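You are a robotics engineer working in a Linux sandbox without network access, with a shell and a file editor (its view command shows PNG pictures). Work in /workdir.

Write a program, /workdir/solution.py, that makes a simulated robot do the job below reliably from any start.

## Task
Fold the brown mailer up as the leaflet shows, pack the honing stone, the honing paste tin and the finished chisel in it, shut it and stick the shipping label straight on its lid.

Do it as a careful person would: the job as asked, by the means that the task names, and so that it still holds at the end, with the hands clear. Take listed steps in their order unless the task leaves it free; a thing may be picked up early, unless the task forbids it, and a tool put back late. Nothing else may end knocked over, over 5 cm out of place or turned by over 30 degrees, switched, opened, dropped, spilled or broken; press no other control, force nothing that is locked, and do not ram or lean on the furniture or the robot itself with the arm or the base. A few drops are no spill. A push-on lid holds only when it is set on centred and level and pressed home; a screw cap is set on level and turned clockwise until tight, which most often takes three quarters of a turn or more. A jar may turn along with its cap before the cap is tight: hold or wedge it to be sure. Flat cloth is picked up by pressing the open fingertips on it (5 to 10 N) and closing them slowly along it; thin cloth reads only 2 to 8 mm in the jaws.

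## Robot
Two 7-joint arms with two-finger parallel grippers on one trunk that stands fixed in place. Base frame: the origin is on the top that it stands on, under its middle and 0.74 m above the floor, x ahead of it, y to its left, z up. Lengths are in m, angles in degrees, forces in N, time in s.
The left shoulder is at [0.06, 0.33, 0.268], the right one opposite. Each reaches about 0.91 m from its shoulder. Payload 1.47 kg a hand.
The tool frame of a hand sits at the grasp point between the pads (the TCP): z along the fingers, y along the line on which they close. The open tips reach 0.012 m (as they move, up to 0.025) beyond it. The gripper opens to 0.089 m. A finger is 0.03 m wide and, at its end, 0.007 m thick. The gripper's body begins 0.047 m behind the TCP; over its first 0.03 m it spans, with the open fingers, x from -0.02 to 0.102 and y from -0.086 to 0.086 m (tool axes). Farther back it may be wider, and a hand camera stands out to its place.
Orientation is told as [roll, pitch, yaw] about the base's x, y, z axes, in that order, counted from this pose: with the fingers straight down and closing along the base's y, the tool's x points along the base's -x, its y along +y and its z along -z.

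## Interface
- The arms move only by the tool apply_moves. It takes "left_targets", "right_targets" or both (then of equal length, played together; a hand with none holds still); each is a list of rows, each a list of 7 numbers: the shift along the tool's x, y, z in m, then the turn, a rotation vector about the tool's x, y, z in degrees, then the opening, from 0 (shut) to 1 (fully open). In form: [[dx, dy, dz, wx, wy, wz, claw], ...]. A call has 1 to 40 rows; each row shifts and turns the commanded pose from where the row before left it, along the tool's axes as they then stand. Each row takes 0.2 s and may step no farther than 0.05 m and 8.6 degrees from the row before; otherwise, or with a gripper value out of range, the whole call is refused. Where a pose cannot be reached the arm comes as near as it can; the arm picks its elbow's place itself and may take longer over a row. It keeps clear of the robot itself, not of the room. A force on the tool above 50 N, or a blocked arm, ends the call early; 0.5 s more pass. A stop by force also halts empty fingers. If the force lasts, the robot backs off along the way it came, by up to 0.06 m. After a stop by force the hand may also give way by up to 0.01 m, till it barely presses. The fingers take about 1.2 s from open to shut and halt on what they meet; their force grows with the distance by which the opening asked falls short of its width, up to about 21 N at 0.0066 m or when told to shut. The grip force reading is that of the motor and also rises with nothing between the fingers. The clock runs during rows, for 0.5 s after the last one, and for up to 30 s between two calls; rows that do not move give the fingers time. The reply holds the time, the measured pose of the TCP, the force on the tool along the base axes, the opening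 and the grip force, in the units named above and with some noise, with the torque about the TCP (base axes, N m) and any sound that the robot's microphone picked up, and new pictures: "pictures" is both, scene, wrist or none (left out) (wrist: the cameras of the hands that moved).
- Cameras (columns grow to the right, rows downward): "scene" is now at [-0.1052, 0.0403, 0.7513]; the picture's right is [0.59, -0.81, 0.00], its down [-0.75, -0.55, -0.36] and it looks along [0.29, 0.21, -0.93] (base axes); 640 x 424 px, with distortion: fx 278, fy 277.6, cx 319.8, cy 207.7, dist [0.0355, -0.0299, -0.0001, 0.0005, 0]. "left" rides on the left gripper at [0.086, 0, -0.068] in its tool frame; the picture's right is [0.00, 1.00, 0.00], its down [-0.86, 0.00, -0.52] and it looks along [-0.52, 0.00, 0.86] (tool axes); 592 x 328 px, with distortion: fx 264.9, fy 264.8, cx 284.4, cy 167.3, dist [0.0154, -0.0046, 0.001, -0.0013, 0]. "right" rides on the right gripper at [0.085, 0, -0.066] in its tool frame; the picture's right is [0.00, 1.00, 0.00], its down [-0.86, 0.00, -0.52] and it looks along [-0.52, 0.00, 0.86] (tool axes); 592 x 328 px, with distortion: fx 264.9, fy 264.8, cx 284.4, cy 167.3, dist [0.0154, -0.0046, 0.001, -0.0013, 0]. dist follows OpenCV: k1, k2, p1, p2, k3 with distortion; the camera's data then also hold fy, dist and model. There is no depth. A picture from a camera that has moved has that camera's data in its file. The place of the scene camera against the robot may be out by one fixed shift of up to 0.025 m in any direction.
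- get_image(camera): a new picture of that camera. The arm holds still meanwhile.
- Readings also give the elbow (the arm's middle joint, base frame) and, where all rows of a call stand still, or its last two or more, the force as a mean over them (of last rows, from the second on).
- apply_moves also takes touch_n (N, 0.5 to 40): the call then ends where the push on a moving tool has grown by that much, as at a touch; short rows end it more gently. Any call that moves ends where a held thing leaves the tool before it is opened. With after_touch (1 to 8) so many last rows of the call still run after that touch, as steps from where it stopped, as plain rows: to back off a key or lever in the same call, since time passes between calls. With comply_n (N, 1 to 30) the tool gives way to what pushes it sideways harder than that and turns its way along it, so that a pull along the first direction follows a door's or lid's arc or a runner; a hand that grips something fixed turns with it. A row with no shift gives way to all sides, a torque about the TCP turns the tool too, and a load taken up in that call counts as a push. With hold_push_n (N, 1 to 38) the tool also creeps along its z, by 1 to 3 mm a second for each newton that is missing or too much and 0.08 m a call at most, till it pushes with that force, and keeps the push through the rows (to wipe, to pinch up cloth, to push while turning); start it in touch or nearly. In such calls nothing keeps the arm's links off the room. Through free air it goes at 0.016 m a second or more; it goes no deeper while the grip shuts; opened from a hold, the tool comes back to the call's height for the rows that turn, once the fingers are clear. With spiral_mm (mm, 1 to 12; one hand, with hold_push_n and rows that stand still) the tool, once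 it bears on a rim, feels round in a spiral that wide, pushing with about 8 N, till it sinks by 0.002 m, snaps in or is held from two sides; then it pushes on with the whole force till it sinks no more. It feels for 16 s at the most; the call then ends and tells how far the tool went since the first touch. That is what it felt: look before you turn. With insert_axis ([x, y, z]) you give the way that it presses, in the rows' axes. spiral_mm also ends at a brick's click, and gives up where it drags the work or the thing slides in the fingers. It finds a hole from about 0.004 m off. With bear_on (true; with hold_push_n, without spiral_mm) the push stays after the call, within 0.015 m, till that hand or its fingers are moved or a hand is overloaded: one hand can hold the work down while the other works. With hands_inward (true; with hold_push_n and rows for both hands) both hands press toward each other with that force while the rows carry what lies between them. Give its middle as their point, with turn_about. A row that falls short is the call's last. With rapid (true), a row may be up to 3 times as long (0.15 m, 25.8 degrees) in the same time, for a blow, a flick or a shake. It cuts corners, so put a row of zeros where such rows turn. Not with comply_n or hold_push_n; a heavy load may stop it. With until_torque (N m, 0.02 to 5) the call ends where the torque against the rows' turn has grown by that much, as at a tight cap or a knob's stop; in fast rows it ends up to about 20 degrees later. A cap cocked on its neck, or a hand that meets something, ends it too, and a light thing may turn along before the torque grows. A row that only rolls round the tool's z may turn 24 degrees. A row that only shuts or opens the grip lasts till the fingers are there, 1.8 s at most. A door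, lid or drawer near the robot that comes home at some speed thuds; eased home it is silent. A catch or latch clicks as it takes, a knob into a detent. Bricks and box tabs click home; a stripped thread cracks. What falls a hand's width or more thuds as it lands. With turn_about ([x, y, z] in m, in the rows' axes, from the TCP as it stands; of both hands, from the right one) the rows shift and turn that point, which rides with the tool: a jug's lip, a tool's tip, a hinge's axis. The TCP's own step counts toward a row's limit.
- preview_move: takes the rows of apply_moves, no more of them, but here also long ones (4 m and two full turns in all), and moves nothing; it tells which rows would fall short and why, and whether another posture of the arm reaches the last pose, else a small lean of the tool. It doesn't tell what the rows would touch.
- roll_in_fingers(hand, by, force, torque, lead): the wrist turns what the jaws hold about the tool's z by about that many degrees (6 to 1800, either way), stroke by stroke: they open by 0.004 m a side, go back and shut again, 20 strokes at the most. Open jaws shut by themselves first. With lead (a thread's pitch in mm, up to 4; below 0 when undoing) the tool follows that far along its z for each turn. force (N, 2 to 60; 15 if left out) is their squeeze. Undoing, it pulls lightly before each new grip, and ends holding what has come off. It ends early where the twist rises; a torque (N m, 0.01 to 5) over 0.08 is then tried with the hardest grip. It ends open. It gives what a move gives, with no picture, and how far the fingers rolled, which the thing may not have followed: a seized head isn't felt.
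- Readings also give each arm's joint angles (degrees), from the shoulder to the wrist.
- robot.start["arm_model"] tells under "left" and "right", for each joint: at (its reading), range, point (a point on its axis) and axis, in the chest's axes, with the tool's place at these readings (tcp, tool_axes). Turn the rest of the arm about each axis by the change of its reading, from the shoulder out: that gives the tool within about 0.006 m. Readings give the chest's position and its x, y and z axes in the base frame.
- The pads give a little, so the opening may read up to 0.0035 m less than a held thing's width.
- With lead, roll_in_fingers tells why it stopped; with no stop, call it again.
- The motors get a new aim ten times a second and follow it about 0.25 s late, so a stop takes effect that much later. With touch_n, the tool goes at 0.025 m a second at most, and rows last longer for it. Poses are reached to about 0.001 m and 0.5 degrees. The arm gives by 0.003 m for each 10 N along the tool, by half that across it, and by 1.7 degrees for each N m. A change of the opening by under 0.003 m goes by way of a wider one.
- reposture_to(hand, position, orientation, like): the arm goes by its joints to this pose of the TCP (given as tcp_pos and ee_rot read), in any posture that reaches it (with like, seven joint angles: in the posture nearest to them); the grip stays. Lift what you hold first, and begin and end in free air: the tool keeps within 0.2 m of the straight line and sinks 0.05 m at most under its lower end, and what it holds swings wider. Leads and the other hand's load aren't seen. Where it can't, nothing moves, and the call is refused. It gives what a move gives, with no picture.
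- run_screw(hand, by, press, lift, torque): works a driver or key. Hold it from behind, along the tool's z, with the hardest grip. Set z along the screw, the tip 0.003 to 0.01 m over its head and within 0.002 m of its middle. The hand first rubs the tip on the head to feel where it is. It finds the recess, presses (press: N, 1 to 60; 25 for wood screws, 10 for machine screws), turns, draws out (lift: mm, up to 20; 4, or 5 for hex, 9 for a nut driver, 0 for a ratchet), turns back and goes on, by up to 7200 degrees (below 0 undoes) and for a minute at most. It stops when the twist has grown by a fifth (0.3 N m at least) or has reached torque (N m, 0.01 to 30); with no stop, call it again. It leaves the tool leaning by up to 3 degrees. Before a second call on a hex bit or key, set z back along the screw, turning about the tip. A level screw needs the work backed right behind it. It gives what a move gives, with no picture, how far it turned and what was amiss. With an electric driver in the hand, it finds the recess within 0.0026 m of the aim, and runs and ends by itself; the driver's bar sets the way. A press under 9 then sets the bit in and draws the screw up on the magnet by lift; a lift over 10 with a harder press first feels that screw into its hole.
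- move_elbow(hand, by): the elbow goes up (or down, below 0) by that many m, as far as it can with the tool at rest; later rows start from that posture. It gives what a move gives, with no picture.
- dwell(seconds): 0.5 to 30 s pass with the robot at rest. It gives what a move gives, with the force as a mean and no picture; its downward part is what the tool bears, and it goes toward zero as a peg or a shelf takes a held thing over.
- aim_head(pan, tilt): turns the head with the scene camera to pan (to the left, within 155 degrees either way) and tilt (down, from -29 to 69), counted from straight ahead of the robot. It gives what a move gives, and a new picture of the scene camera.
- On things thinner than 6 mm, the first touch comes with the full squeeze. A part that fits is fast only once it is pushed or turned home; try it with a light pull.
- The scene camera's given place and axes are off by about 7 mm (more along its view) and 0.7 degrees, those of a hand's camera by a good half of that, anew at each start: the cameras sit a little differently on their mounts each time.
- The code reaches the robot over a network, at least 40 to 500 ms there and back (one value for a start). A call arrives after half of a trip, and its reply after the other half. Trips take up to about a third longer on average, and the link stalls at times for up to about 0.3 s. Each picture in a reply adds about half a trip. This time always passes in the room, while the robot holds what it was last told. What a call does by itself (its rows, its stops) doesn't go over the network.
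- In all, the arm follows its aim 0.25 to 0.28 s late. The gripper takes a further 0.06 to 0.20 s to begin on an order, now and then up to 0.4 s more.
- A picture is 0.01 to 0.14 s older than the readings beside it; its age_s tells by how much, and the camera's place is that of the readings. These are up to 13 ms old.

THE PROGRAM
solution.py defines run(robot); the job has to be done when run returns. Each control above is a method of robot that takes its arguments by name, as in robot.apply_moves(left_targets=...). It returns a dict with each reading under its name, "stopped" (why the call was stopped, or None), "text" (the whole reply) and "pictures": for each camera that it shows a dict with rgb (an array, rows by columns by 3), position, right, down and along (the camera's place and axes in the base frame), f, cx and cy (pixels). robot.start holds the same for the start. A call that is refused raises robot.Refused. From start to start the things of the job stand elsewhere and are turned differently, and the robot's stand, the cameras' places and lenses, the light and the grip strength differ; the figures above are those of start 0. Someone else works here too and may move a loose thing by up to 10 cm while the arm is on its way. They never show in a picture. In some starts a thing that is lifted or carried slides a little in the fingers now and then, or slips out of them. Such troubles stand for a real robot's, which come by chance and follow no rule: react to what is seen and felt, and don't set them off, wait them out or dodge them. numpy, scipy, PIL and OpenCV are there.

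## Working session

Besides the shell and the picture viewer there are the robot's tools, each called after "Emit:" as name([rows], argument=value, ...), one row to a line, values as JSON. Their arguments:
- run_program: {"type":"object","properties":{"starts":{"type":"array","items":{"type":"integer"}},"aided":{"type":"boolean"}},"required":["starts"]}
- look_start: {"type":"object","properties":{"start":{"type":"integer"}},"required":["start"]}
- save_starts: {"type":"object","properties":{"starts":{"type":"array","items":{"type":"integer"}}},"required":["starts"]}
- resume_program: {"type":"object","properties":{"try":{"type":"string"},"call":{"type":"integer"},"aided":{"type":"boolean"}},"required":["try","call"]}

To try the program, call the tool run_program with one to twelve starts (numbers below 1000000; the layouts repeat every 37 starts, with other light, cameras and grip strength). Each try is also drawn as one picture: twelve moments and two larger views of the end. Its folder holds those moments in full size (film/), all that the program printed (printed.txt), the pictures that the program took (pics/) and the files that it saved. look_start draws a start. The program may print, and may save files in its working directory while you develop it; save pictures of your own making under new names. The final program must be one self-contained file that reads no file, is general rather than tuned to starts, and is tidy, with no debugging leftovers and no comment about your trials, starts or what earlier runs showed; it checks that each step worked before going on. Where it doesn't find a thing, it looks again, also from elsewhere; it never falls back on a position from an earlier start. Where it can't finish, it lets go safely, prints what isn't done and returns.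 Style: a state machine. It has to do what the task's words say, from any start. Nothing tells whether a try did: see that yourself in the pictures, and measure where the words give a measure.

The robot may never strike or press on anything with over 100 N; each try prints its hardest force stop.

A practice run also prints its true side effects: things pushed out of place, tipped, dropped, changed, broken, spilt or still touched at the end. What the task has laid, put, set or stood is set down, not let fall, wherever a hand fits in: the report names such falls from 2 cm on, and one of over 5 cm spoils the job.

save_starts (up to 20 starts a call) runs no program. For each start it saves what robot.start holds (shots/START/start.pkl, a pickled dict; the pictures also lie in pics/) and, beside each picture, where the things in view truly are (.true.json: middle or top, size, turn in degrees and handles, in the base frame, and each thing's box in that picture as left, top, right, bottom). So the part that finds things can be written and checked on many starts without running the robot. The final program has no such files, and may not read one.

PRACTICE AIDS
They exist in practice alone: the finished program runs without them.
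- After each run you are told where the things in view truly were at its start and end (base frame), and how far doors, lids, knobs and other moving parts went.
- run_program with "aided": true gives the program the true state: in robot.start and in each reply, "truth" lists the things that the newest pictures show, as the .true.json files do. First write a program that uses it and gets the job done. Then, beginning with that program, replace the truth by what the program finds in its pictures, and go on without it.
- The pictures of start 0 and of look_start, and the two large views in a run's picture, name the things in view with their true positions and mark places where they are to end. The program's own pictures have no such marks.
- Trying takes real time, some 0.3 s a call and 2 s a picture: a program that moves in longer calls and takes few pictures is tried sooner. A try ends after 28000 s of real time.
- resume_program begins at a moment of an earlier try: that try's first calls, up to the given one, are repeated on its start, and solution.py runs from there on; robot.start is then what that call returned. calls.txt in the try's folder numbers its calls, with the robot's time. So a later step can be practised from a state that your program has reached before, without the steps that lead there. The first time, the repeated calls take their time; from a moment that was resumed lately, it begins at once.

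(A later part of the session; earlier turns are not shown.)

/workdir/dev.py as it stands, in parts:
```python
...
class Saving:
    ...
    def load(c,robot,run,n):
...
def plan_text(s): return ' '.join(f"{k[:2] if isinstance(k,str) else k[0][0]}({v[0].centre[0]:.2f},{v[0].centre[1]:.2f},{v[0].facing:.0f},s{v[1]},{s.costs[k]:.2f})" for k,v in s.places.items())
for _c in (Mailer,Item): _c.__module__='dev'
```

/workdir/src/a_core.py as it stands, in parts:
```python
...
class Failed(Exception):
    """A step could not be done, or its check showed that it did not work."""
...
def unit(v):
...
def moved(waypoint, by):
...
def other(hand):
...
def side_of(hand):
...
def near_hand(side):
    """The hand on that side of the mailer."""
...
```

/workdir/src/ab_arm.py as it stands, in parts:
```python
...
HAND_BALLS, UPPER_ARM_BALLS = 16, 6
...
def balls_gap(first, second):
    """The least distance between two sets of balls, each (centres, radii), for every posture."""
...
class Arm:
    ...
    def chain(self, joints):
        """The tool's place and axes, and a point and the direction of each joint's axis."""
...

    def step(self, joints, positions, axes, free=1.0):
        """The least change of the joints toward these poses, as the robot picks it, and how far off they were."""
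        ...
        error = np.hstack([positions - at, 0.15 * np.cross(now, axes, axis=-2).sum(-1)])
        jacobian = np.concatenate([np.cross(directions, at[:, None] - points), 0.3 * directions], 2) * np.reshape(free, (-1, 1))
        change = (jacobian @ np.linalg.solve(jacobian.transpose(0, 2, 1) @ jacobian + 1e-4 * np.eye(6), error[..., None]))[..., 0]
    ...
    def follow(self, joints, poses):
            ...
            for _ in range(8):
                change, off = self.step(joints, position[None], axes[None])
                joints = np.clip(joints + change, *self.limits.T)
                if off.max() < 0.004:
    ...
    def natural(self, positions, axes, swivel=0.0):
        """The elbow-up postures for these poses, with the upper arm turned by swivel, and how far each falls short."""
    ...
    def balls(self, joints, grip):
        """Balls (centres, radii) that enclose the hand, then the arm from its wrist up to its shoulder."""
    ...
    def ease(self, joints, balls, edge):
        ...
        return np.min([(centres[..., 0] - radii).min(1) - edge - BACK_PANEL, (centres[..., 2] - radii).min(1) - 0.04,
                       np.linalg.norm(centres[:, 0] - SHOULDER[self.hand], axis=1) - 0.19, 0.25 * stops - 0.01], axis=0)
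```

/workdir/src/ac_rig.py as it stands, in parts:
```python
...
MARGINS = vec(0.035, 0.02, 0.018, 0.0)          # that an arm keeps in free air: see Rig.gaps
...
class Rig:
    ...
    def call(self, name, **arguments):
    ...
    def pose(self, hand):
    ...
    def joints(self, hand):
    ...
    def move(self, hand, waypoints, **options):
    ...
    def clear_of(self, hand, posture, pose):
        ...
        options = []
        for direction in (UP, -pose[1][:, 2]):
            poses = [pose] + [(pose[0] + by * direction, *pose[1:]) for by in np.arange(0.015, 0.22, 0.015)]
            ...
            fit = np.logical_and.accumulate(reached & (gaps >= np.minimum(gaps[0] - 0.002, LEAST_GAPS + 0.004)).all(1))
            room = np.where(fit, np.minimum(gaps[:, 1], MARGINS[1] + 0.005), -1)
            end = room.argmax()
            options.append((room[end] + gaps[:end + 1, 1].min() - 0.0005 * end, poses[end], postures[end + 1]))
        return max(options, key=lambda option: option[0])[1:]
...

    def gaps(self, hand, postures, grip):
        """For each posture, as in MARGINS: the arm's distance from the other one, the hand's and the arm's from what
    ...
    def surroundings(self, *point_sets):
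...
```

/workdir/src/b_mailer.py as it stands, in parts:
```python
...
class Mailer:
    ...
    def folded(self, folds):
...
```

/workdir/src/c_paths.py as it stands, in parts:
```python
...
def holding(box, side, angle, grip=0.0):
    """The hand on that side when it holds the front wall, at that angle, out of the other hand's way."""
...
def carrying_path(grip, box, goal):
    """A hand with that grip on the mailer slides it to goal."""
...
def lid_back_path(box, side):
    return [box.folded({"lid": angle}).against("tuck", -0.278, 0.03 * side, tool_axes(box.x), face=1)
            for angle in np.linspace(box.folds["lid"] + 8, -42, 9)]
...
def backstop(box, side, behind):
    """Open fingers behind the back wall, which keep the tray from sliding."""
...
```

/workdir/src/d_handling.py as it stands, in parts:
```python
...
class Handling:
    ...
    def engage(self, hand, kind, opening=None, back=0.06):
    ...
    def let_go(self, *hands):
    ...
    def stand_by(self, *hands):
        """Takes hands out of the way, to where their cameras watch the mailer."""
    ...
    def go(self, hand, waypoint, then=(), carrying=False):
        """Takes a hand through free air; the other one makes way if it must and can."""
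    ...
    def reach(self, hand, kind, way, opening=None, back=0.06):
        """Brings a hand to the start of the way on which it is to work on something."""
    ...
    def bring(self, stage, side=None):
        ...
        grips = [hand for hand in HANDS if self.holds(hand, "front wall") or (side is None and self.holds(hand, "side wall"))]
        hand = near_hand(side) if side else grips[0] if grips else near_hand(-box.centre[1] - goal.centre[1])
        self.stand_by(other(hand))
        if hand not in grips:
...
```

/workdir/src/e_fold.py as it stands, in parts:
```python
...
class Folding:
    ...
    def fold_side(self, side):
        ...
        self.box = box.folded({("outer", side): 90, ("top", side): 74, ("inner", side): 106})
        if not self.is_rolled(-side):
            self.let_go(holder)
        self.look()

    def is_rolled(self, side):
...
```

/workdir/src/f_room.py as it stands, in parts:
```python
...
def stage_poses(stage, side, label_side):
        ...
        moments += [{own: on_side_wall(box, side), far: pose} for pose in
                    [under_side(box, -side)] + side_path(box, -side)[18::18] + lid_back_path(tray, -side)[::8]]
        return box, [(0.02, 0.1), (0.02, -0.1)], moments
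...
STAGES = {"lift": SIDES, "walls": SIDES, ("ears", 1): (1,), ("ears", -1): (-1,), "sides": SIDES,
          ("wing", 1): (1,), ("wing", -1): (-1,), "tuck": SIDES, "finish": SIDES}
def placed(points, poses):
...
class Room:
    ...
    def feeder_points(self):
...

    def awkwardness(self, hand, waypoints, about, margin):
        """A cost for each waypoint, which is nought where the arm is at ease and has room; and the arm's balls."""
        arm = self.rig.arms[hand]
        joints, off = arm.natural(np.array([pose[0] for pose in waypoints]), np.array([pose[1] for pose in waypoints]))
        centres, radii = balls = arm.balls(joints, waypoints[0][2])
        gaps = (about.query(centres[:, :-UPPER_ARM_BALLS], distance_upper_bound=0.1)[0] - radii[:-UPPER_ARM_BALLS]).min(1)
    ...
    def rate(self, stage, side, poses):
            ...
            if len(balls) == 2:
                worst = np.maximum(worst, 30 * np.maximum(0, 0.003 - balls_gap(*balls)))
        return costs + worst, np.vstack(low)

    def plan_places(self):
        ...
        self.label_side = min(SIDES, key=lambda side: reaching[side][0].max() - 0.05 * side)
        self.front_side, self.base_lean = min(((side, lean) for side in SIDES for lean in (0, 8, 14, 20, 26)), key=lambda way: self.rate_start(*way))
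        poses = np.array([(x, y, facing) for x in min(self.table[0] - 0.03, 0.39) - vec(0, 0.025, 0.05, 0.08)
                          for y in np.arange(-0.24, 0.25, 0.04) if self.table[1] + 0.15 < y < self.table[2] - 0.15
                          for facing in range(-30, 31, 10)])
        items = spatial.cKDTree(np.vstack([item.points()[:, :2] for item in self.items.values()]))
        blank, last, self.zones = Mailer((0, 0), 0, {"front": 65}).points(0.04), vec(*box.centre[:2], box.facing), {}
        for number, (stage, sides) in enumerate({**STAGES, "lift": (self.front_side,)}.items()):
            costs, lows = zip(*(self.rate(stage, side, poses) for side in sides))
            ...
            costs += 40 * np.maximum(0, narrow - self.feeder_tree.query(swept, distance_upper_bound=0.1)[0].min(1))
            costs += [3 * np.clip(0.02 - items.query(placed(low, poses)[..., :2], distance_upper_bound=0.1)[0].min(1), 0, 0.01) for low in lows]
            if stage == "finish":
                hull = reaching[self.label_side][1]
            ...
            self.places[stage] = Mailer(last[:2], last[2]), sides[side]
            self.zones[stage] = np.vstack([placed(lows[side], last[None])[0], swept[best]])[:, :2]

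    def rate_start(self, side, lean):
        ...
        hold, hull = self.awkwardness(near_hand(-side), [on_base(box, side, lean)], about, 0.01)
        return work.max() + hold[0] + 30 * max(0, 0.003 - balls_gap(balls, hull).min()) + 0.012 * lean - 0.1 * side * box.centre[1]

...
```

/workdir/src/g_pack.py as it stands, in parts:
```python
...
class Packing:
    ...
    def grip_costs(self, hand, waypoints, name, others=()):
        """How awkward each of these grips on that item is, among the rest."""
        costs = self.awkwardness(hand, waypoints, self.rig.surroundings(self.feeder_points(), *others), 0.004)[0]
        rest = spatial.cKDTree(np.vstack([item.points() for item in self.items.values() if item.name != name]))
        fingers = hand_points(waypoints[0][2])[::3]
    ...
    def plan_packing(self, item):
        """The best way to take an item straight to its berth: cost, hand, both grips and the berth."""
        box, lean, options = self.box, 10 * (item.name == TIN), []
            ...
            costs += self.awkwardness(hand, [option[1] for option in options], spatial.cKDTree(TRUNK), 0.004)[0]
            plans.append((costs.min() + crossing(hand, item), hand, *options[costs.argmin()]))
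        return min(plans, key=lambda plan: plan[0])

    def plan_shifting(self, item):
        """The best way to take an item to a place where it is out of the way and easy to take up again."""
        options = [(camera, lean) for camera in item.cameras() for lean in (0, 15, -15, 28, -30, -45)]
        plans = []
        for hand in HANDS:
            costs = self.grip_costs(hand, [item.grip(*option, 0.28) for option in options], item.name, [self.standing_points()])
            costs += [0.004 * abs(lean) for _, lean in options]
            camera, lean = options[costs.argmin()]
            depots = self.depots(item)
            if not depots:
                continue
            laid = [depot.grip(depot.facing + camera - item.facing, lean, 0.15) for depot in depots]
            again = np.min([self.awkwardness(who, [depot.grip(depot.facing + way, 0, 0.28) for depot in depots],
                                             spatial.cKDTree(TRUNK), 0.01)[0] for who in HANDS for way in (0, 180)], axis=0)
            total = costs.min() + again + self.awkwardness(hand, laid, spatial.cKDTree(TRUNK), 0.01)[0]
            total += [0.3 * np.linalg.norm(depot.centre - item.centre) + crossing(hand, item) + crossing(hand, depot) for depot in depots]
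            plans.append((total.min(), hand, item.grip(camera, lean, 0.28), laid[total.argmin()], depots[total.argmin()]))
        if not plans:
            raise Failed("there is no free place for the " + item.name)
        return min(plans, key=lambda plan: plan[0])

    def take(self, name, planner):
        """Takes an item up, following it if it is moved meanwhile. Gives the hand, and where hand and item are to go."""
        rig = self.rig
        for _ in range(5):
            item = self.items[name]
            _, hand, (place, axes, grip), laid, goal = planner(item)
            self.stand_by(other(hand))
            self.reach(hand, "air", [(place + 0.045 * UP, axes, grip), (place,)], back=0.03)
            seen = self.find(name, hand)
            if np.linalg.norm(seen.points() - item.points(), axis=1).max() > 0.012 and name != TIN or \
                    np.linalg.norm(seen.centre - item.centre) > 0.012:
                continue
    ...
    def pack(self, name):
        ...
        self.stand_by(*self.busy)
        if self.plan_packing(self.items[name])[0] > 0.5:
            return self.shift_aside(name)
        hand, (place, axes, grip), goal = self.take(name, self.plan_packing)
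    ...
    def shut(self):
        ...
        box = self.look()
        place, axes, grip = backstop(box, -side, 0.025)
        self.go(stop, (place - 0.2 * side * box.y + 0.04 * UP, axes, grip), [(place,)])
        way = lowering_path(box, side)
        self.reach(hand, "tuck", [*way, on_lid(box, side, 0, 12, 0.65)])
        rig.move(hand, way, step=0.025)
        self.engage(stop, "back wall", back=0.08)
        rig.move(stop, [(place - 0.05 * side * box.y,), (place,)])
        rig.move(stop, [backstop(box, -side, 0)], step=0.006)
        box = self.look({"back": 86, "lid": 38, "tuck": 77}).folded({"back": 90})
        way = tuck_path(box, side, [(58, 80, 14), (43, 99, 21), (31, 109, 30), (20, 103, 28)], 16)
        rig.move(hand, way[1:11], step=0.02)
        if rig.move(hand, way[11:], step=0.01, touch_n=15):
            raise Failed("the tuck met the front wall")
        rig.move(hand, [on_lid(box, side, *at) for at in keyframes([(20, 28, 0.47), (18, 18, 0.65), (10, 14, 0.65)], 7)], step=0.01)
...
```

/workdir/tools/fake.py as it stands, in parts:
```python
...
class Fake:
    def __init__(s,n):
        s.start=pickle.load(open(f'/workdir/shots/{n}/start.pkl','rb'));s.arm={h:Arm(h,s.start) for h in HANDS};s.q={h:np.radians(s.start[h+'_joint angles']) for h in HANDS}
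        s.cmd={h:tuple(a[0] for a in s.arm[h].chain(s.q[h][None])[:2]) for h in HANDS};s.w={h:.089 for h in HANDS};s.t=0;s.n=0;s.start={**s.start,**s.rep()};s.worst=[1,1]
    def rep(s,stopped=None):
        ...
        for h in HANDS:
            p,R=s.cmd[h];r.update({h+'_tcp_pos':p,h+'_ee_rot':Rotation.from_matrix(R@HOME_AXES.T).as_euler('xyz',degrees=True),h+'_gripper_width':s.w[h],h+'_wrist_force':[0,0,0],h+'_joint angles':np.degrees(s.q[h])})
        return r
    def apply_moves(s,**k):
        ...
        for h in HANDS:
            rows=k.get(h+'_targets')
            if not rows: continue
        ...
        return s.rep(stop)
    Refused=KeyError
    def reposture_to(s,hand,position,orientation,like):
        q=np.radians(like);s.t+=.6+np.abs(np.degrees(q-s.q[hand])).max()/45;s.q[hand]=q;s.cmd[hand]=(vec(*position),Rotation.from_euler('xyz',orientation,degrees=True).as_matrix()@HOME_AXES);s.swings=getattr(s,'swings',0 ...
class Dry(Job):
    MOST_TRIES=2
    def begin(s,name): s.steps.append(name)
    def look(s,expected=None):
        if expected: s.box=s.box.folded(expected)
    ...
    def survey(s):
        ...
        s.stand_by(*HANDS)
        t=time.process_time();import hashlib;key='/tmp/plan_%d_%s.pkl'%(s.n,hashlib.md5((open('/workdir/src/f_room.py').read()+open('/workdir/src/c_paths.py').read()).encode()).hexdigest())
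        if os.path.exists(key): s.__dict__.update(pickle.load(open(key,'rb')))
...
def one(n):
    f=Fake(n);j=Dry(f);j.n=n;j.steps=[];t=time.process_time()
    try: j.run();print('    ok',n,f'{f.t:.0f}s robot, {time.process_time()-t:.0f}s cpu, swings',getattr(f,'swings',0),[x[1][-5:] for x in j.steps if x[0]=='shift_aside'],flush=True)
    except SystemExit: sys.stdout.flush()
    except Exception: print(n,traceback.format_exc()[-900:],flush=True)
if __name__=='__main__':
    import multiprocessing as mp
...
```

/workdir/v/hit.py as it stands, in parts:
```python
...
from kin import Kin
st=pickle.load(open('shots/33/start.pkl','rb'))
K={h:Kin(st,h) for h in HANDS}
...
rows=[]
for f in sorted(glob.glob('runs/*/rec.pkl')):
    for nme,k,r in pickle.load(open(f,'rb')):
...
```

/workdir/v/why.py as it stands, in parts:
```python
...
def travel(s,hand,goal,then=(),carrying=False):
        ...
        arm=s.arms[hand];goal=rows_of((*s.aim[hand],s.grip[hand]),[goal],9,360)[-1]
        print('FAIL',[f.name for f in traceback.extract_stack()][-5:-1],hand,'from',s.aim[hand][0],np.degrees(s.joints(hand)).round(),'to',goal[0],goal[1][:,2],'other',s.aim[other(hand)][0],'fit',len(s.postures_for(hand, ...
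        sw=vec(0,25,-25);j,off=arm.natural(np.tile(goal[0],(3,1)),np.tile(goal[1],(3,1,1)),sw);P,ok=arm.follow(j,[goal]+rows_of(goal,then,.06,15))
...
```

```bash
cd /workdir; python3 - <<'E'
import sys;sys.path.insert(0,'tools')
from sub import sub
f='src/ab_arm.py'
sub(f,'* np.reshape(free, (-1, 1))','* np.asarray(free)[..., None]')
sub(f,'def step(self, joints, positions, axes, free=1.0):','def step(self, joints, positions, axes, free):')
sub(f,'''                change, off = self.step(joints, position[None], axes[None])
''','''                change, off = self.step(joints, position[None], axes[None], np.ones(7))
                free = (joints + change > self.limits[:, 0]) & (joints + change < self.limits[:, 1])
                if not free.all():
                    change = self.step(joints, position[None], axes[None], free)[0]
''')
f='src/f_room.py'
sub(f,'''                worst = np.maximum(worst, 30 * np.maximum(0, 0.003 - balls_gap(*balls)))
''','''                links = [balls_gap((a[0][:, HAND_BALLS + 3:], a[1][HAND_BALLS + 3:]), b) for a, b in (balls, balls[::-1])]
                worst = np.maximum(worst, 30 * np.maximum(0, 0.003 - balls_gap(*balls)) + 8 * np.maximum(0, 0.05 - np.min(links, 0)))
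''')
sub(f,'lid_back_path(tray, -side)[::8]','lid_back_path(tray, -side)[::4]')
sub(f,'''        self.front_side, self.base_lean = min(((side, lean) for side in SIDES for lean in (0, 8, 14, 20, 26)), key=lambda way: self.rate_start(*way))
''','''        starts = {side: min((self.rate_start(side, lean), lean) for lean in (0, 8, 14, 20, 26)) for side in SIDES}
''')
sub(f,'''        items = spatial.cKDTree(np.vstack([item.points()[:, :2] for item in self.items.values()]))
''','''        items = [spatial.cKDTree(item.points()[:, :2]) for item in self.items.values()]
''')
sub(f,'enumerate({**STAGES, "lift": (self.front_side,)}.items())','enumerate(STAGES.items())')
sub(f,'''            costs += [3 * np.clip(0.02 - items.query(placed(low, poses)[..., :2], distance_upper_bound=0.1)[0].min(1), 0, 0.01) for low in lows]
''','''            taken = [np.concatenate([placed(low, poses), swept], 1)[..., :2] for low in lows]
            costs += [sum(0.07 * (item.query(zone, distance_upper_bound=0.1)[0].min(1) < 0.02) for item in items) + np.zeros(len(poses))
                      for zone in taken]
            if stage == "lift":
                costs += [[starts[side][0]] for side in sides]
''')
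sub(f,'''            self.zones[stage] = np.vstack([placed(lows[side], last[None])[0], swept[best]])[:, :2]
''','''            self.zones[stage] = taken[side][best]
            items = [item for item in items if item.query(self.zones[stage])[0].min() >= 0.02]
        self.front_side = self.places["lift"][1]
        self.base_lean = starts[self.front_side][1]
''')
sub(f,' + 0.012 * lean - 0.1 * side * box.centre[1]',' + 0.008 * lean')
f='src/d_handling.py'
sub(f,'''        hand = near_hand(side) if side else grips[0] if grips else near_hand(-box.centre[1] - goal.centre[1])
''','''        hand = near_hand(side) if side else grips[0] if grips else min(HANDS, key=lambda hand: self.awkwardness(
            hand, carrying_path(holding(box, side_of(hand), 89), box, goal), self.rig.surroundings(self.feeder_points()), 0.02)[0].max())
''')
f='src/g_pack.py'
sub(f,'''        place, axes, grip = backstop(box, -side, 0.025)
        self.go(stop, (place - 0.2 * side * box.y + 0.04 * UP, axes, grip), [(place,)])
''','')
sub(f,'''        self.engage(stop, "back wall", back=0.08)
        rig.move(stop, [(place - 0.05 * side * box.y,), (place,)])
        rig.move(stop, [backstop(box, -side, 0)], step=0.006)
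        box = self.look({"back": 86, "lid": 38, "tuck": 77}).folded({"back": 90})
''','''        box = self.look({"back": 86, "lid": 38, "tuck": 77})
        self.reach(stop, "back wall", [backstop(box, -side, 0.02), backstop(box, -side, 0)], back=0.08)
        rig.move(stop, [backstop(box, -side, 0)], step=0.006)
        box = self.look().folded({"back": 90})
''')
sub(f,'''        if self.plan_packing(self.items[name])[0] > 0.5:
''','''        print("packcost", name, self.plan_packing(self.items[name])[:2], self.items[name].centre)  #DEBUG
        if self.plan_packing(self.items[name])[0] > 0.5:
''')
sub('src/c_paths.py','"tuck", -0.278, 0.03 * side,','"tuck", -0.278, 0.045 * side,')
E
time python3 v/why.py 33 8 20 19 17 18 2>&1 | cut -c1-260
```

```text
8 35s 1 0 1 li(0.32,0.12,10,s1,0.46) wa(0.27,0.16,20,s-1,0.48) e(0.32,0.16,-20,s1,0.16) e(0.32,0.20,0,s-1,0.05) si(0.32,0.20,0,s1,0.14) w(0.27,0.24,-30,s1,0.30) w(0.32,0.16,0,s-1,0.51) tu(0.32,0.08,-10,s1,0.22) fi(0.30,0.12,0,s1,0.18)
33 35s 1 8 1 li(0.39,0.12,10,s1,0.13) wa(0.39,0.12,10,s-1,0.01) e(0.39,0.12,-10,s1,0.05) e(0.39,0.16,0,s-1,0.04) si(0.39,0.16,0,s1,0.00) w(0.39,0.16,-20,s1,0.19) w(0.39,0.20,0,s-1,0.18) tu(0.39,0.20,0,s-1,0.09) fi(0.39,0.20,0,s1,0.07)
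FAIL ['fold_side', 'bend_lid_back', 'reach', 'go'] right from [0.319  0.0951 0.1155] [ 46.  20.   8. 110.  12.  60.  47.] to [0.2933 0.155  0.2406] [ 0.  0. -1.] other [0.338  0.3049 0.0358] fit 0
     [64. 13.  0. 99. -0. 68. 64.] [ 73.   6.   6. 115.  -1.  59.  80.] 0.0 9 9 [-0.037 -0.014  0.033  0.168] [7 2 8 0]
     [42. 14. 25. 99. -6. 69. 69.] [ 49.   7.  31. 115.  -4.  60.  83.] 0.0 9 9 [-0.037 -0.014  0.042  0.168] [7 2 8 0]
     [ 87.  14. -25.  99.   6.  69.  60.] [ 98.   6. -19. 115.   2.  59.  78.] 0.0 9 9 [-0.037 -0.014  0.025  0.168] [7 2 8 0]
trouble: no free way was found for the right hand
    8 ('fold_side', -1) ['fold_side:160', 'bend_lid_back:143', 'reach:48'] 
20 31s -1 0 1 li(0.38,-0.08,-10,s-1,0.18) wa(0.38,-0.08,0,s1,0.03) e(0.38,-0.08,-10,s1,0.04) e(0.38,-0.08,10,s-1,0.05) si(0.38,-0.08,0,s-1,0.03) w(0.38,-0.16,-10,s1,0.22) w(0.36,-0.24,20,s-1,0.22) tu(0.36,-0.24,20,s-1,0.15) fi(0.33,-0.04,20,s-1,0.27)
packcost honing stone (np.float64(0.0), 'right') [ 0.418 -0.334  0.   ]
packcost honing paste tin (np.float64(0.0), 'right') [ 0.411 -0.218  0.   ]
packcost finished chisel (np.float64(0.14629999999999999), 'left') [ 0.256 -0.209  0.   ]
FAIL ['pack', 'take', 'reach', 'go'] left from [0.4942 0.3333 0.2707] [ -7.   1.   0. 108.  11.  83.  43.] to [ 0.2785 -0.198   0.0771] [ 0. -0. -1.] other [0.4942 0.0667 0.2707] fit 2
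     [ 68.  30.   0. 103.   0.  48. -86.] [ 68.  34.   0. 104.   0.  42. -86.] 0.0 2 2 [ 0.091 -0.     0.052  0.168] [0 1 1 0]
     [ 46.  32.  25. 102. -17.  49. -75.] [ 47.  37.  23. 103. -20.  44. -74.] 0.0 2 2 [ 0.097 -0.     0.229  0.168] [0 1 1 0]
     [ 89.  32. -25. 102.  17.  49. -98.] [ 88.  37. -23. 103.  20.  44. -99.] 0.0 2 2 [ 0.075 -0.     0.004  0.168] [0 1 1 0]
FAIL ['run', 'shut', 'reach', 'go'] right from [0.4942 0.0667 0.2707] [36. 22.  0. 82. 16. 77. 84.] to [0.289  0.1737 0.0617] [ 0.2067  0.2067 -0.9563] other [0.4035 0.21   0.1835] fit 2
     [ 66.  22.  -0. 124. -18.  19. -97.] [  63.   23.    1.  122.  -17.   19. -101.] 0.0 2 2 [ 0.033 -0.002  0.078  0.168] [1 1 0 0]
     [ 41.  25.  25. 122. -40.  24. -82.] [ 39.  26.  25. 120. -39.  24. -85.] 0.0 2 2 [ 0.033 -0.002  0.233  0.168] [1 1 1 0]
     [  92.   24.  -25.  124.    9.   18. -117.] [  89.   25.  -24.  122.   10.   19. -121.] 0.0 2 2 [ 0.033 -0.002  0.041  0.168] [1 1 1 0]
trouble: no free way was found for the right hand
    33 ('shut',) ['shut:175', 'reach:48', 'go:38'] 
FAIL ['mapstar', 'one', 'run', 'survey'] left from [0.3718 0.5601 0.3055] [-36. -12.   0. 116.  -1.  83. -10.] to [ 0.3652 -0.3053  0.2221] [-0.1418  0.0661 -0.9877] other [ 0.3718 -0.5601  0.3055] fit 0
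     [ 62.  70.   1.   9.   4. 108.  39.] [ 62.  70.   1.   9.   4. 108.  39.] 0.045 0 1 [0.148 0.09  0.065 0.041] [0 0 0 0]
     [ 61.  69.  22.  11. -16. 107.  42.] [ 61.  69.  22.  11. -16. 107.  42.] 0.051 0 1 [0.145 0.088 0.053 0.049] [0 0 0 0]
     [ 63.  69. -20.  11.  25. 108.  35.] [ 63.  69. -20.  11.  25. 108.  35.] 0.054 0 1 [0.149 0.092 0.083 0.05 ] [0 0 0 0]
view 19 left -25
19 28s -1 8 1 li(0.32,-0.16,-10,s-1,0.40) wa(0.30,-0.12,-10,s1,0.56) e(0.32,-0.24,0,s1,0.08) e(0.32,-0.20,20,s-1,0.16) si(0.32,-0.12,0,s-1,0.16) w(0.32,-0.16,0,s1,0.48) w(0.27,-0.24,30,s-1,0.32) tu(0.32,-0.08,10,s-1,0.26) fi(0.30,-0.04,0,s-1,0.25)
FAIL ['bring', 'grasp', 'reach', 'go'] right from [ 0.4602 -0.3733  0.2707] [-12.  -4.  -0. 114.  10.  83.  38.] to [ 0.4323 -0.2699  0.0854] [-0.1281  0.352  -0.9272] other [ 0.4602 -0.1067  0.2707] fit 0
     [ -1.   3.   0. 140.  28.  49.  49.] [ 17.  12.  15. 138.  37.  31.  69.] 0.0 7 7 [-0.025 -0.01   0.047  0.138] [6 4 2 2]
     [-25.   3.  25. 140.  26.  48.  50.] [ -5.  15.  37. 139.  28.  28.  76.] 0.0 7 7 [-0.025 -0.01   0.045  0.136] [6 4 2 2]
     [ 24.   3. -25. 140.  29.  49.  48.] [ 41.  12.  -9. 137.  45.  34.  64.] 0.0 7 7 [-0.025 -0.01   0.048  0.14 ] [6 4 2 2]
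packcost honing stone (np.float64(1.6763463702317523), 'left') [ 0.172 -0.372  0.   ]
packcost honing stone (np.float64(0.10149999999999962), 'left') [ 0.16  -0.145  0.   ]
FAIL ['one', 'run', 'pack', 'go'] left from [ 0.16  -0.145  0.067] [ 78.  17.  -0. 125.   0.  39. -12.] to [ 0.3836 -0.0677  0.12  ] [-0.  0. -1.] other [ 0.4352 -0.1733  0.2707] fit 2
     [ 51.  16.  -0. 116.   0.  48. -19.] [ 54.  23.   1. 121.  -1.  35. -15.] 0.0 3 3 [ 0.018 -0.007  0.043  0.168] [0 1 2 0]
     [ 27.  17.  25. 116.  -9.  49. -12.] [ 32.  25.  23. 121. -16.  37.  -4.] 0.0 3 3 [ 0.018 -0.007  0.054  0.168] [0 1 2 0]
     [ 74.  17. -25. 116.   9.  49. -26.] [ 75.  25. -21. 121.  15.  36. -26.] 0.0 3 3 [ 0.018 -0.007  0.033  0.168] [0 1 2 0]
packcost honing paste tin (np.float64(0.0), 'right') [ 0.327 -0.415  0.   ]
packcost finished chisel (np.float64(0.0), 'right') [ 0.285 -0.57   0.   ]
FAIL ['run', 'shut', 'reach', 'go'] left from [0.4352 0.0933 0.2707] [ 24.  -4.  -0. 115.  16.  74.  71.] to [ 0.2272 -0.0499  0.0617] [ 0.265  -0.1236 -0.9563] other [ 0.3471 -0.0448  0.1835] fit 2
     [ 67.   3.   0. 149. -37.  19. -59.] [ 65.   3.  -1. 149. -36.  18. -62.] 0.0 2 2 [ 0.033 -0.002  0.096  0.109] [1 1 0 1]
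     [ 42.   4.  25. 148. -40.  20. -57.] [ 40.   4.  24. 148. -40.  19. -60.] 0.0 2 2 [ 0.033 -0.002  0.099  0.111] [1 1 0 1]
     [ 92.   3. -25. 149. -34.  18. -61.] [ 90.   4. -26. 149. -33.  17. -65.] 0.0 2 2 [ 0.033 -0.002  0.092  0.107] [1 1 0 1]
trouble: no free way was found for the left hand
    20 ('shut',) ['shut:175', 'reach:48', 'go:38'] 
packcost honing stone (np.float64(0.0), 'right') [ 0.137 -0.692  0.   ]
packcost honing paste tin (np.float64(0.0), 'right') [ 0.302 -0.718  0.   ]
packcost finished chisel (np.float64(0.0), 'right') [ 0.21  -0.595  0.   ]
FAIL ['run', 'shut', 'reach', 'go'] left from [0.4042 0.0933 0.2707] [ 26.  -9.  -0. 121.  16.  73.  73.] to [ 0.195  -0.0137  0.0617] [ 0.2067 -0.2067 -0.9563] other [ 0.3095 -0.05    0.1835] fit 2
     [ 66.  -5.  -0. 160. -35.  10. -80.] [ 65.  -4.  -2. 159. -33.  10. -85.] 0.0 2 2 [ 0.033 -0.002  0.098  0.051] [1 1 0 0]
     [ 42.  -6.  25. 161. -27.   9. -86.] [ 41.  -4.  23. 160. -27.   9. -90.] 0.0 2 2 [ 0.033 -0.002  0.094  0.047] [1 1 0 0]
     [ 90.  -5. -25. 160. -42.  12. -76.] [ 89.  -4. -27. 159. -39.  11. -81.] 0.0 2 2 [ 0.033 -0.002  0.235  0.054] [1 1 1 0]
trouble: no free way was found for the left hand
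    19 ('shut',) ['shut:175', 'reach:48', 'go:38'] 
17 30s 1 0 1 li(0.32,0.12,0,s1,0.31) wa(0.30,0.12,10,s-1,0.47) e(0.32,0.08,-20,s1,0.21) e(0.32,0.08,20,s-1,0.08) si(0.32,0.04,0,s1,0.16) w(0.27,0.24,-30,s1,0.36) w(0.27,-0.04,30,s-1,0.47) tu(0.27,-0.04,30,s1,0.14) fi(0.27,-0.04,30,s-1,0.10)
18 32s 1 8 1 li(0.37,0.12,10,s1,0.27) wa(0.37,0.12,0,s-1,0.03) e(0.37,0.12,-10,s1,0.04) e(0.37,0.16,0,s-1,0.04) si(0.37,0.16,0,s1,0.00) w(0.34,0.24,-20,s1,0.22) w(0.34,0.24,0,s-1,0.20) tu(0.34,0.24,0,s1,0.19) fi(0.34,0.24,0,s1,0.09)
FAIL ['shift_aside', 'take', 'reach', 'go'] right from [ 0.3023 -0.22    0.0939] [ 18.  -4.  -0. 145.   9.  66.  12.] to [ 0.0582 -0.1613  0.0773] [ 0.6645 -0.2418 -0.7071] other [0.4042 0.1913 0.2707] fit 2
     [124. -11.  -0. 162. -27.  70. 162.] [123.  -0.  -1. 162. -30.  60. 167.] 0.0 2 2 [0.276 0.001 0.003 0.023] [1 1 1 1]
     [100. -13.  25. 163. -22.  68. 158.] [ 97.  -0.  25. 162. -30.  60. 167.] 0.0 2 2 [0.276 0.001 0.003 0.024] [1 1 1 1]
     [148. -12. -25. 162. -31.  72. 166.] [148.  -0. -26. 162. -30.  60. 167.] 0.0 2 2 [0.275 0.001 0.003 0.023] [0 1 1 1]
FAIL ['shift_aside', 'take', 'reach', 'go'] right from [ 0.3023 -0.22    0.0939] [ 18.  -4.  -0. 145.   9.  66.  12.] to [ 0.0582 -0.1613  0.0773] [ 0.6645 -0.2418 -0.7071] other [0.3718 0.5601 0.3055] fit 2
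     [124. -11.  -0. 162. -27.  70. 162.] [123.  -0.  -1. 162. -30.  60. 167.] 0.0 2 2 [0.293 0.001 0.003 0.023] [1 1 1 1]
     [100. -13.  25. 163. -22.  68. 158.] [ 97.  -0.  25. 162. -30.  60. 167.] 0.0 2 2 [0.293 0.001 0.003 0.024] [1 1 1 1]
     [148. -12. -25. 162. -31.  72. 166.] [148.  -0. -26. 162. -30.  60. 167.] 0.0 2 2 [0.289 0.001 0.003 0.023] [0 1 1 1]
trouble: no free way was found for the right hand
    18 ('shift_aside', 'finished chisel') ['shift_aside:130', 'take:98', 'reach:48'] 
FAIL ['one', 'run', 'shift_aside', 'go'] left from [ 0.2319 -0.1913  0.0671] [  72.   27.   -0.  109.   -0.   44. -104.] to [0.185  0.645  0.0671] [ 0.  0. -1.] other [ 0.4042 -0.0563  0.2707] fit 2
     [-68.  -7.  -0. 155.  -0.  32. -68.] [-68.   0.   0. 156.  -0.  24. -68.] 0.0 2 2 [ 0.365 -0.005  0.229  0.073] [0 1 1 1]
     [-92.  -7.  25. 155.   6.  32. -73.] [-94.   0.  26. 156.  -0.  24. -68.] 0.0 2 2 [ 0.382 -0.005  0.229  0.073] [0 1 1 1]
     [-44.  -7. -25. 155.  -6.  32. -64.] [-43.   0. -26. 156.   0.  24. -69.] 0.0 2 2 [ 0.361 -0.005  0.229  0.073] [0 1 1 1]
packcost honing stone (np.float64(0.19599999999999984), 'left') [ 0.235 -0.28   0.   ]
FAIL ['pack', 'take', 'reach', 'go'] left from [0.4042 0.0933 0.2707] [ 26.  -9.  -0. 121.  16.  73.  73.] to [ 0.235 -0.28   0.077] [ 0.  0. -1.] other [ 0.4042 -0.1733  0.2707] fit 2
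     [ 74.  41.   0.  83.  -0.  55. -61.] [ 74.  45.  -0.  84.  -0.  50. -61.] 0.0 2 2 [ 0.058 -0.     0.015  0.168] [0 1 1 0]
     [ 56.  44.  25.  83. -20.  58. -50.] [ 56.  48.  24.  84. -22.  53. -49.] 0.0 2 2 [ 0.041 -0.     0.026  0.168] [0 1 1 0]
     [ 92.  44. -25.  83.  20.  58. -72.] [ 92.  48. -24.  84.  22.  53. -73.] 0.0 2 2 [ 0.057 -0.    -0.03   0.168] [1 1 1 0]
packcost honing paste tin (np.float64(0.7342948726134495), 'left') [ 0.24  -0.409  0.   ]
packcost honing paste tin (np.float64(0.21349999999999986), 'left') [ 0.26  -0.305  0.   ]
FAIL ['pack', 'take', 'reach', 'go'] left from [0.4042 0.0933 0.2707] [ 26.  -9.  -0. 121.  16.  73.  73.] to [ 0.2622 -0.3037  0.0744] [-0.1504 -0.0868 -0.9848] other [ 0.4042 -0.1733  0.2707] fit 1
     [69. 47.  0. 75. 12. 57. 93.] [69. 51.  0. 76. 12. 53. 92.] 0.0 2 2 [-0.002  0.001  0.028  0.168] [0 1 1 0]
     [ 53.  50.  25.  75. -11.  57. 105.] [ 53.  54.  24.  76. -12.  53. 105.] 0.0 2 2 [-0.019  0.001  0.031  0.168] [0 1 1 0]
     [ 86.  50. -25.  74.  33.  62.  83.] [ 85.  54. -24.  74.  35.  58.  81.] 0.0 2 2 [ 0.012  0.001 -0.019  0.168] [0 1 1 0]
packcost finished chisel (np.float64(0.6907557815146494), 'left') [0.21  0.645 0.   ]
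packcost finished chisel (np.float64(0.6907557815146494), 'left') [0.21  0.645 0.   ]
not done: pack finished chisel
    ok 17 628s robot, 124s cpu, swings 103 ['hisel', 'stone']
real	5m8.488s
user	9m17.751s
sys	0m9.059s
```

```bash
cd /workdir; python3 - <<'E'
import sys,glob,pickle;sys.path.insert(0,'tools');sys.path.insert(0,'.')
from dev import *
st=pickle.load(open('shots/33/start.pkl','rb'));A={h:Arm(h,st) for h in HANDS};rows=[]
for f in sorted(glob.glob('runs/*/rec.pkl')):
    try: R=pickle.load(open(f,'rb'))
    except Exception: continue
    for n,(name,k,r) in enumerate(R):
        for h in HANDS:
            if h+'_joint angles' in r and (h+'_targets' in k):
                q=np.radians(r[h+'_joint angles']);c,_=A[h].balls(q[None],0);rows.append((round(np.linalg.norm(c[0,16]-SHOULDER[h]),3),f[5:16],n,h,np.degrees(q).round(),r[h+'_tcp_pos'],r['stopped']))
rows.sort(key=lambda r:r[0]);print(len(rows))
for r in rows[:14]: print(*r)
from sub import sub
sub('tools/fake.py','    def begin(s,name): s.steps.append(name)','''    def begin(s,name):
        s.steps.append(name);s.tries[name]-=1;pickle.dump(s,open(f'/tmp/fake_{s.n}.pkl','wb'));s.tries[name]+=1''')
sub('tools/fake.py','j.steps=[];t=time.process_time()','''j.steps=[];t=time.process_time()
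    if '-r' in sys.argv: j=pickle.load(open(f'/tmp/fake_{n}.pkl','rb'));f=j.rig.robot''')
sub('tools/fake.py',"s.start={**s.start,**s.rep()};","s.start={**s.start,**s.rep(),'pictures':None};")
sub('tools/fake.py','class Dry(Job):','Fake.__module__="fake"\nclass Dry(Job):')
sub('tools/fake.py',"if __name__=='__main__':","Dry.__module__='fake';sys.modules['fake']=sys.modules[__name__]\nif __name__=='__main__':")
sub('dev.py','for _c in (Mailer,Item)','for _c in (Mailer,Item,Rig,Arm)')
sub('v/why.py',"'other',s.aim[other(hand)][0],","'other',s.aim[other(hand)][0],np.degrees(s.joints(other(hand))).round(),")
E
```

```text
851
0.131 042_start33 10 right [ 123. -117.  -31.  182.  -67.   98.  144.] [0.1663, -0.1077, 0.2155] None
0.133 050_start33 18 right [ 79. -58. -74. 181. -12.   4. 105.] [0.2803, -0.0812, 0.1548] None
0.133 052_start33 4 left [  65. -106.  -84.  181.  -88.   91. -100.] [0.2641, 0.2273, 0.0743] None
0.137 050_start33 21 right [ 84. -55. -73. 180.  -7.  -0. 105.] [0.2808, -0.0695, 0.1541] None
0.157 041_start33 2 left [ 20. -24.   9. 176. -12.  15.  40.] [0.3113, 0.2046, 0.0616] None
0.157 041_start33 3 left [ 20. -24.   9. 176. -12.  15.  40.] [0.3113, 0.2046, 0.0615] None
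0.157 044_start33 2 left [ 20. -24.   9. 176. -12.  15.  40.] [0.3113, 0.2046, 0.0616] None
0.157 044_start33 3 left [ 20. -24.   9. 176. -12.  15.  40.] [0.3113, 0.2046, 0.0615] None
0.157 045_start33 3 left [ 21. -24.   8. 176. -12.  15.  40.] [0.3117, 0.2048, 0.0617] None
0.158 042_start33 3 left [ 21. -24.   9. 176. -12.  15.  40.] [0.3115, 0.2048, 0.0622] None
0.158 043_start33 3 left [ 21. -24.   9. 176. -12.  15.  40.] [0.3115, 0.2048, 0.0622] None
0.158 045_start33 2 left [ 21. -24.   8. 176. -12.  15.  41.] [0.3116, 0.2041, 0.0616] None
0.159 040_start33 76 left [ 21. -24.   8. 176. -12.  16.  40.] [0.3119, 0.2049, 0.0622] None
0.159 040_start33 77 left [ 21. -24.   8. 176. -12.  16.  40.] [0.3118, 0.2049, 0.062] None
```

```bash
cd /workdir; python3 - <<'E'
import sys;sys.path.insert(0,'tools')
from sub import sub
sub('src/ab_arm.py','axis=1) - 0.19,','axis=1) - 0.15,')
f='src/ac_rig.py'
sub(f,'for direction in (UP, -pose[1][:, 2]):','for direction in (UP, -pose[1][:, 2], unit(UP + 2 * side_of(hand) * EY)):')
sub(f,'''            room = np.where(fit, np.minimum(gaps[:, 1], MARGINS[1] + 0.005), -1)
            end = room.argmax()
            options.append((room[end] + gaps[:end + 1, 1].min() - 0.0005 * end, poses[end], postures[end + 1]))''','''            room = np.where(fit, np.minimum(gaps - MARGINS, 0.005) @ vec(0.5, 1, 0.5, 0) - 0.0004 * np.arange(len(gaps)), -1)
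            end = room.argmax()
            options.append((room[end] + 3 * gaps[:end + 1, 1].min(), poses[end], postures[end + 1]))''')
sub(f,'''    def gaps(self''','''    def lift_elbow(self, hand):
        """Brings up an elbow that has sunk to one side, while the hand stays."""
        arm, (position, axes) = self.arms[hand], self.pose(hand)
        postures = np.vstack([self.joints(hand), arm.natural(position[None], axes[None])[0]])
        sunk = np.diff(arm.chain(postures)[2][:, 3, 2])[0]
        gaps = self.gaps(hand, postures, self.grip[hand])
        if sunk > 0.008 and (gaps[1] > np.minimum(gaps[0], MARGINS) - 0.002).all():
            self.call("move_elbow", hand=hand, by=float(sunk))

    def gaps(self''')
sub('src/e_fold.py','''        if not self.is_rolled(-side):
            self.let_go(holder)
''','''        if not self.is_rolled(-side):
            self.let_go(holder)
            rig.lift_elbow(hand)
''')
sub('tools/fake.py','    Refused=KeyError\n','''    Refused=KeyError
    def move_elbow(s,hand,by):
        q=s.arm[hand].natural(s.cmd[hand][0][None],s.cmd[hand][1][None])[0][0];print('   elbow',np.degrees(s.q[hand]).round(),np.degrees(q).round());s.q[hand]=q;s.t+=2;return s.rep()
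''')
f='src/f_room.py'
sub(f,'def awkwardness(self, hand, waypoints, about, margin):','def awkwardness(self, hand, waypoints, about, margin, swivel=0):')
sub(f,'np.array([pose[1] for pose in waypoints]))\n','np.array([pose[1] for pose in waypoints]), swivel)\n')
f='src/g_pack.py'
sub(f,'''        costs = self.awkwardness(hand, waypoints, self.rig.surroundings(self.feeder_points(), *others), 0.004)[0]
''','''        about = self.rig.surroundings(self.feeder_points(), *others)
        costs = np.min([self.awkwardness(hand, waypoints, about, 0.01, swivel)[0] + 0.002 * abs(swivel) for swivel in (0, 25, -25)], 0)
''')
s=open(f).read()
s=s.replace('''            plans.append((costs.min() + crossing(hand, item), hand, *options[costs.argmin()]))
        return min(plans, key=lambda plan: plan[0])''','''            plans += [(cost + crossing(hand, item), hand, *option) for cost, option in zip(costs, options)]
        return sorted(plans, key=lambda plan: plan[0])''')
s=s.replace('"""The best way to take an item straight to its berth: cost, hand, both grips and the berth."""','"""The ways to take an item straight to its berth, the best first: cost, hand, both grips and the berth."""')
a=s.index('    def plan_shifting');b=s.index('    def take(')
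s=s[:a]+'''    def plan_shifting(self, item):
        """The same for taking it to a place where it is out of the way and easy to take up again."""
        options = [(camera, lean) for camera in item.cameras() for lean in (0, 15, -15, 28, -30, -45)]
        depots, trunk, plans = self.depots(item), self.rig.surroundings(), []
        if not depots:
            raise Failed("there is no free place for the " + item.name)
        again = np.min([self.awkwardness(hand, [depot.grip(depot.facing + way, 0, 0.28) for depot in depots], trunk, 0.02)[0]
                        + [crossing(hand, depot) for depot in depots] for hand in HANDS for way in (0, 180)], axis=0)
        for hand in HANDS:
            costs = self.grip_costs(hand, [item.grip(*option, 0.28) for option in options], item.name, [self.standing_points()])
            costs += [0.004 * abs(lean) + crossing(hand, item) for _, lean in options]
            for choice in np.argsort(costs)[:2]:
                camera, lean = options[choice]
                laid = [depot.grip(depot.facing + camera - item.facing, lean, 0.15) for depot in depots]
                total = costs[choice] + again + self.awkwardness(hand, laid, trunk, 0.02)[0]
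                total += [0.3 * np.linalg.norm(depot.centre - item.centre) + crossing(hand, depot) for depot in depots]
                plans.append((total.min(), hand, item.grip(camera, lean, 0.28), laid[total.argmin()], depots[total.argmin()]))
        return sorted(plans, key=lambda plan: plan[0])

    def hover(self, plans):
        """Brings a hand over an item by the first of these plans that has a free way, and gives that plan."""
        for plan in plans[:4]:
            _, hand, grip, *_ = plan
            self.stand_by(other(hand))
            try:
                self.reach(hand, "air", [moved(grip, 0.045 * UP), grip], back=0.03)
                return plan
            except NoWay:
                continue
        raise Failed("no hand gets at an item")

'''+s[b:]
s=s.replace('''            _, hand, (place, axes, grip), laid, goal = planner(item)
            self.stand_by(other(hand))
            self.reach(hand, "air", [(place + 0.045 * UP, axes, grip), (place,)], back=0.03)
''','''            _, hand, (place, axes, grip), laid, goal = self.hover(planner(item))
''')
s=s.replace('self.plan_packing(self.items[name])[:2]','self.plan_packing(self.items[name])[0][:2]').replace('if self.plan_packing(self.items[name])[0] > 0.5:','if self.plan_packing(self.items[name])[0][0] > 0.6 and self.tries["pack", name] == 1:')
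open(f,'w').write(s)
sub('tools/fake.py',"open('/workdir/src/c_paths.py').read()","open('/workdir/src/c_paths.py').read()+open('/workdir/src/ab_arm.py').read()")
E
time python3 v/why.py 33 8 17 18 2>&1 | cut -c1-260 | grep -v "^     \["
```

```text
8 34s 1 0 1 li(0.32,0.16,10,s1,0.25) wa(0.32,0.16,0,s-1,0.45) e(0.32,0.16,-10,s1,0.08) e(0.32,0.16,0,s-1,0.03) si(0.32,0.16,0,s1,0.02) w(0.30,0.24,-20,s1,0.22) w(0.32,0.24,10,s-1,0.24) tu(0.32,0.24,10,s-1,0.06) fi(0.30,0.12,0,s1,0.22)
33 35s 1 8 1 li(0.34,0.12,20,s1,0.13) wa(0.34,0.12,20,s-1,0.02) e(0.36,0.16,0,s1,0.05) e(0.36,0.16,0,s-1,0.00) si(0.36,0.16,0,s1,0.00) w(0.36,0.16,0,s1,0.12) w(0.36,0.16,0,s-1,0.00) tu(0.36,0.16,0,s1,0.05) fi(0.36,0.16,0,s1,0.00)
packcost honing stone (np.float64(0.0), 'right') [ 0.418 -0.334  0.   ]
packcost honing paste tin (np.float64(0.0), 'right') [ 0.411 -0.218  0.   ]
packcost finished chisel (np.float64(0.09411327191439292), 'right') [ 0.256 -0.209  0.   ]
FAIL ['run', 'shut', 'reach', 'go'] right from [0.4692 0.0267 0.2707] [35. 13. -0. 95. 17. 74. 82.] to [0.264  0.1337 0.0617] [ 0.2067  0.2067 -0.9563] other [0.3785 0.17   0.1835] [ 43.  -9. -19. 132.   3.  69. 113.] fit 2
trouble: no free way was found for the right hand
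    33 ('shut',) ['shut:184', 'reach:48', 'go:38'] 
17 34s 1 0 1 li(0.32,0.16,10,s1,0.25) wa(0.32,0.16,0,s-1,0.45) e(0.32,0.08,-10,s1,0.12) e(0.32,0.12,10,s-1,0.06) si(0.30,0.16,-10,s1,0.18) w(0.30,0.16,-10,s1,0.15) w(0.32,0.16,10,s-1,0.26) tu(0.32,0.16,10,s-1,0.08) fi(0.30,0.12,0,s1,0.18)
packcost honing stone (np.float64(0.14279999999999998), 'left') [ 0.13  -0.204  0.   ]
FAIL ['take', 'hover', 'reach', 'go'] left from [0.4042 0.2533 0.2707] [  4. -17.   0. 127.  13.  80.  52.] to [ 0.13  -0.204  0.077] [-0.  0. -1.] other [ 0.4042 -0.0133  0.2707] [ 35.  -2.   0. 113.  17.  70.  81.] fit 2
FAIL ['take', 'hover', 'reach', 'go'] left from [0.4042 0.2533 0.2707] [  4. -17.   0. 127.  13.  80.  52.] to [ 0.13  -0.204  0.077] [-0.  0. -1.] other [ 0.3718 -0.5601  0.3055] [-36. -12.   0. 116.  -1.  83. -10.] fit 0
FAIL ['take', 'hover', 'reach', 'go'] left from [0.4042 0.2533 0.2707] [  4. -17.   0. 127.  13.  80.  52.] to [ 0.13  -0.204  0.077] [-0.  0. -1.] other [ 0.4042 -0.0133  0.2707] [ 35.  -2.  -0. 113.  17.  70.  81.] fit 2
FAIL ['take', 'hover', 'reach', 'go'] left from [0.4042 0.2533 0.2707] [  4. -17.   0. 127.  13.  80.  52.] to [ 0.13  -0.204  0.077] [-0.  0. -1.] other [ 0.3718 -0.5601  0.3055] [-36. -12.  -0. 116.  -1.  83. -10.] fit 0
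FAIL ['take', 'hover', 'reach', 'go'] left from [0.4042 0.2533 0.2707] [  4. -17.   0. 127.  13.  80.  52.] to [ 0.13  -0.204  0.077] [ 0.  0. -1.] other [ 0.4042 -0.0133  0.2707] [ 35.  -2.   0. 113.  17.  70.  81.] fit 2
FAIL ['take', 'hover', 'reach', 'go'] left from [0.4042 0.2533 0.2707] [  4. -17.   0. 127.  13.  80.  52.] to [ 0.13  -0.204  0.077] [ 0.  0. -1.] other [ 0.3718 -0.5601  0.3055] [-36. -12.   0. 116.  -1.  83. -10.] fit 0
FAIL ['take', 'hover', 'reach', 'go'] left from [0.4042 0.2533 0.2707] [  4. -17.   0. 127.  13.  80.  52.] to [ 0.13  -0.204  0.077] [ 0.  0. -1.] other [ 0.4042 -0.0133  0.2707] [ 35.  -2.  -0. 113.  17.  70.  81.] fit 2
FAIL ['take', 'hover', 'reach', 'go'] left from [0.4042 0.2533 0.2707] [  4. -17.   0. 127.  13.  80.  52.] to [ 0.13  -0.204  0.077] [ 0.  0. -1.] other [ 0.3718 -0.5601  0.3055] [-36. -12.  -0. 116.  -1.  83. -10.] fit 0
trouble: no hand gets at an item
    8 ('pack', 'honing stone') ['pack:151', 'take:107', 'hover:100'] 
18 30s 1 8 1 li(0.34,0.12,20,s1,0.26) wa(0.34,0.12,0,s-1,0.04) e(0.34,0.12,-10,s1,0.04) e(0.34,0.12,-10,s-1,0.03) si(0.34,0.12,0,s1,0.03) w(0.34,0.12,-20,s1,0.19) w(0.34,0.16,0,s-1,0.18) tu(0.34,0.16,0,s1,0.00) fi(0.34,0.16,0,s1,0.00)
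packcost honing stone (np.float64(0.1862), 'left') [ 0.254 -0.266  0.   ]
FAIL ['take', 'hover', 'reach', 'go'] left from [0.4042 0.2533 0.2707] [  4. -17.  -0. 127.  13.  80.  52.] to [ 0.254 -0.266  0.077] [ 0. -0. -1.] other [ 0.4042 -0.0133  0.2707] [ 35.  -2.  -0. 113.  17.  70.  81.] fit 2
packcost honing paste tin (np.float64(0.12648231224578135), 'right') [ 0.24  -0.409  0.   ]
packcost finished chisel (np.float64(0.1351), 'left') [ 0.207 -0.193  0.   ]
FAIL ['take', 'hover', 'reach', 'go'] left from [0.4042 0.2533 0.2707] [  4. -17.  -0. 127.  13.  80.  52.] to [ 0.2319 -0.1913  0.0771] [ 0.  0. -1.] other [ 0.4042 -0.0133  0.2707] [ 35.  -2.  -0. 113.  17.  70.  81.] fit 2
    ok 17 662s robot, 123s cpu, swings 99 []
FAIL ['one', 'run', 'shift_aside', 'go'] right from [ 0.0615 -0.1625  0.0682] [114. -27.   0. 172. -24.  59. 152.] to [ 0.36   -0.4285  0.0682] [-0.     0.5   -0.866] other [0.4042 0.1913 0.2707] [ 13. -16.  -0. 126.  15.  77.  61.] fit 2
FAIL ['one', 'run', 'shift_aside', 'go'] right from [ 0.0615 -0.1625  0.0682] [114. -27.   0. 172. -24.  59. 152.] to [ 0.36   -0.4285  0.0682] [-0.     0.5   -0.866] other [0.3718 0.5601 0.3055] [-36. -12.  -0. 116.  -1.  83. -10.] fit 2
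trouble: no free way was found for the right hand
    18 ('shift_aside', 'finished chisel') ['shift_aside:140', 'go:43', 'travel:5'] 
real	4m23.761s
user	7m32.390s
sys	0m5.812s
```

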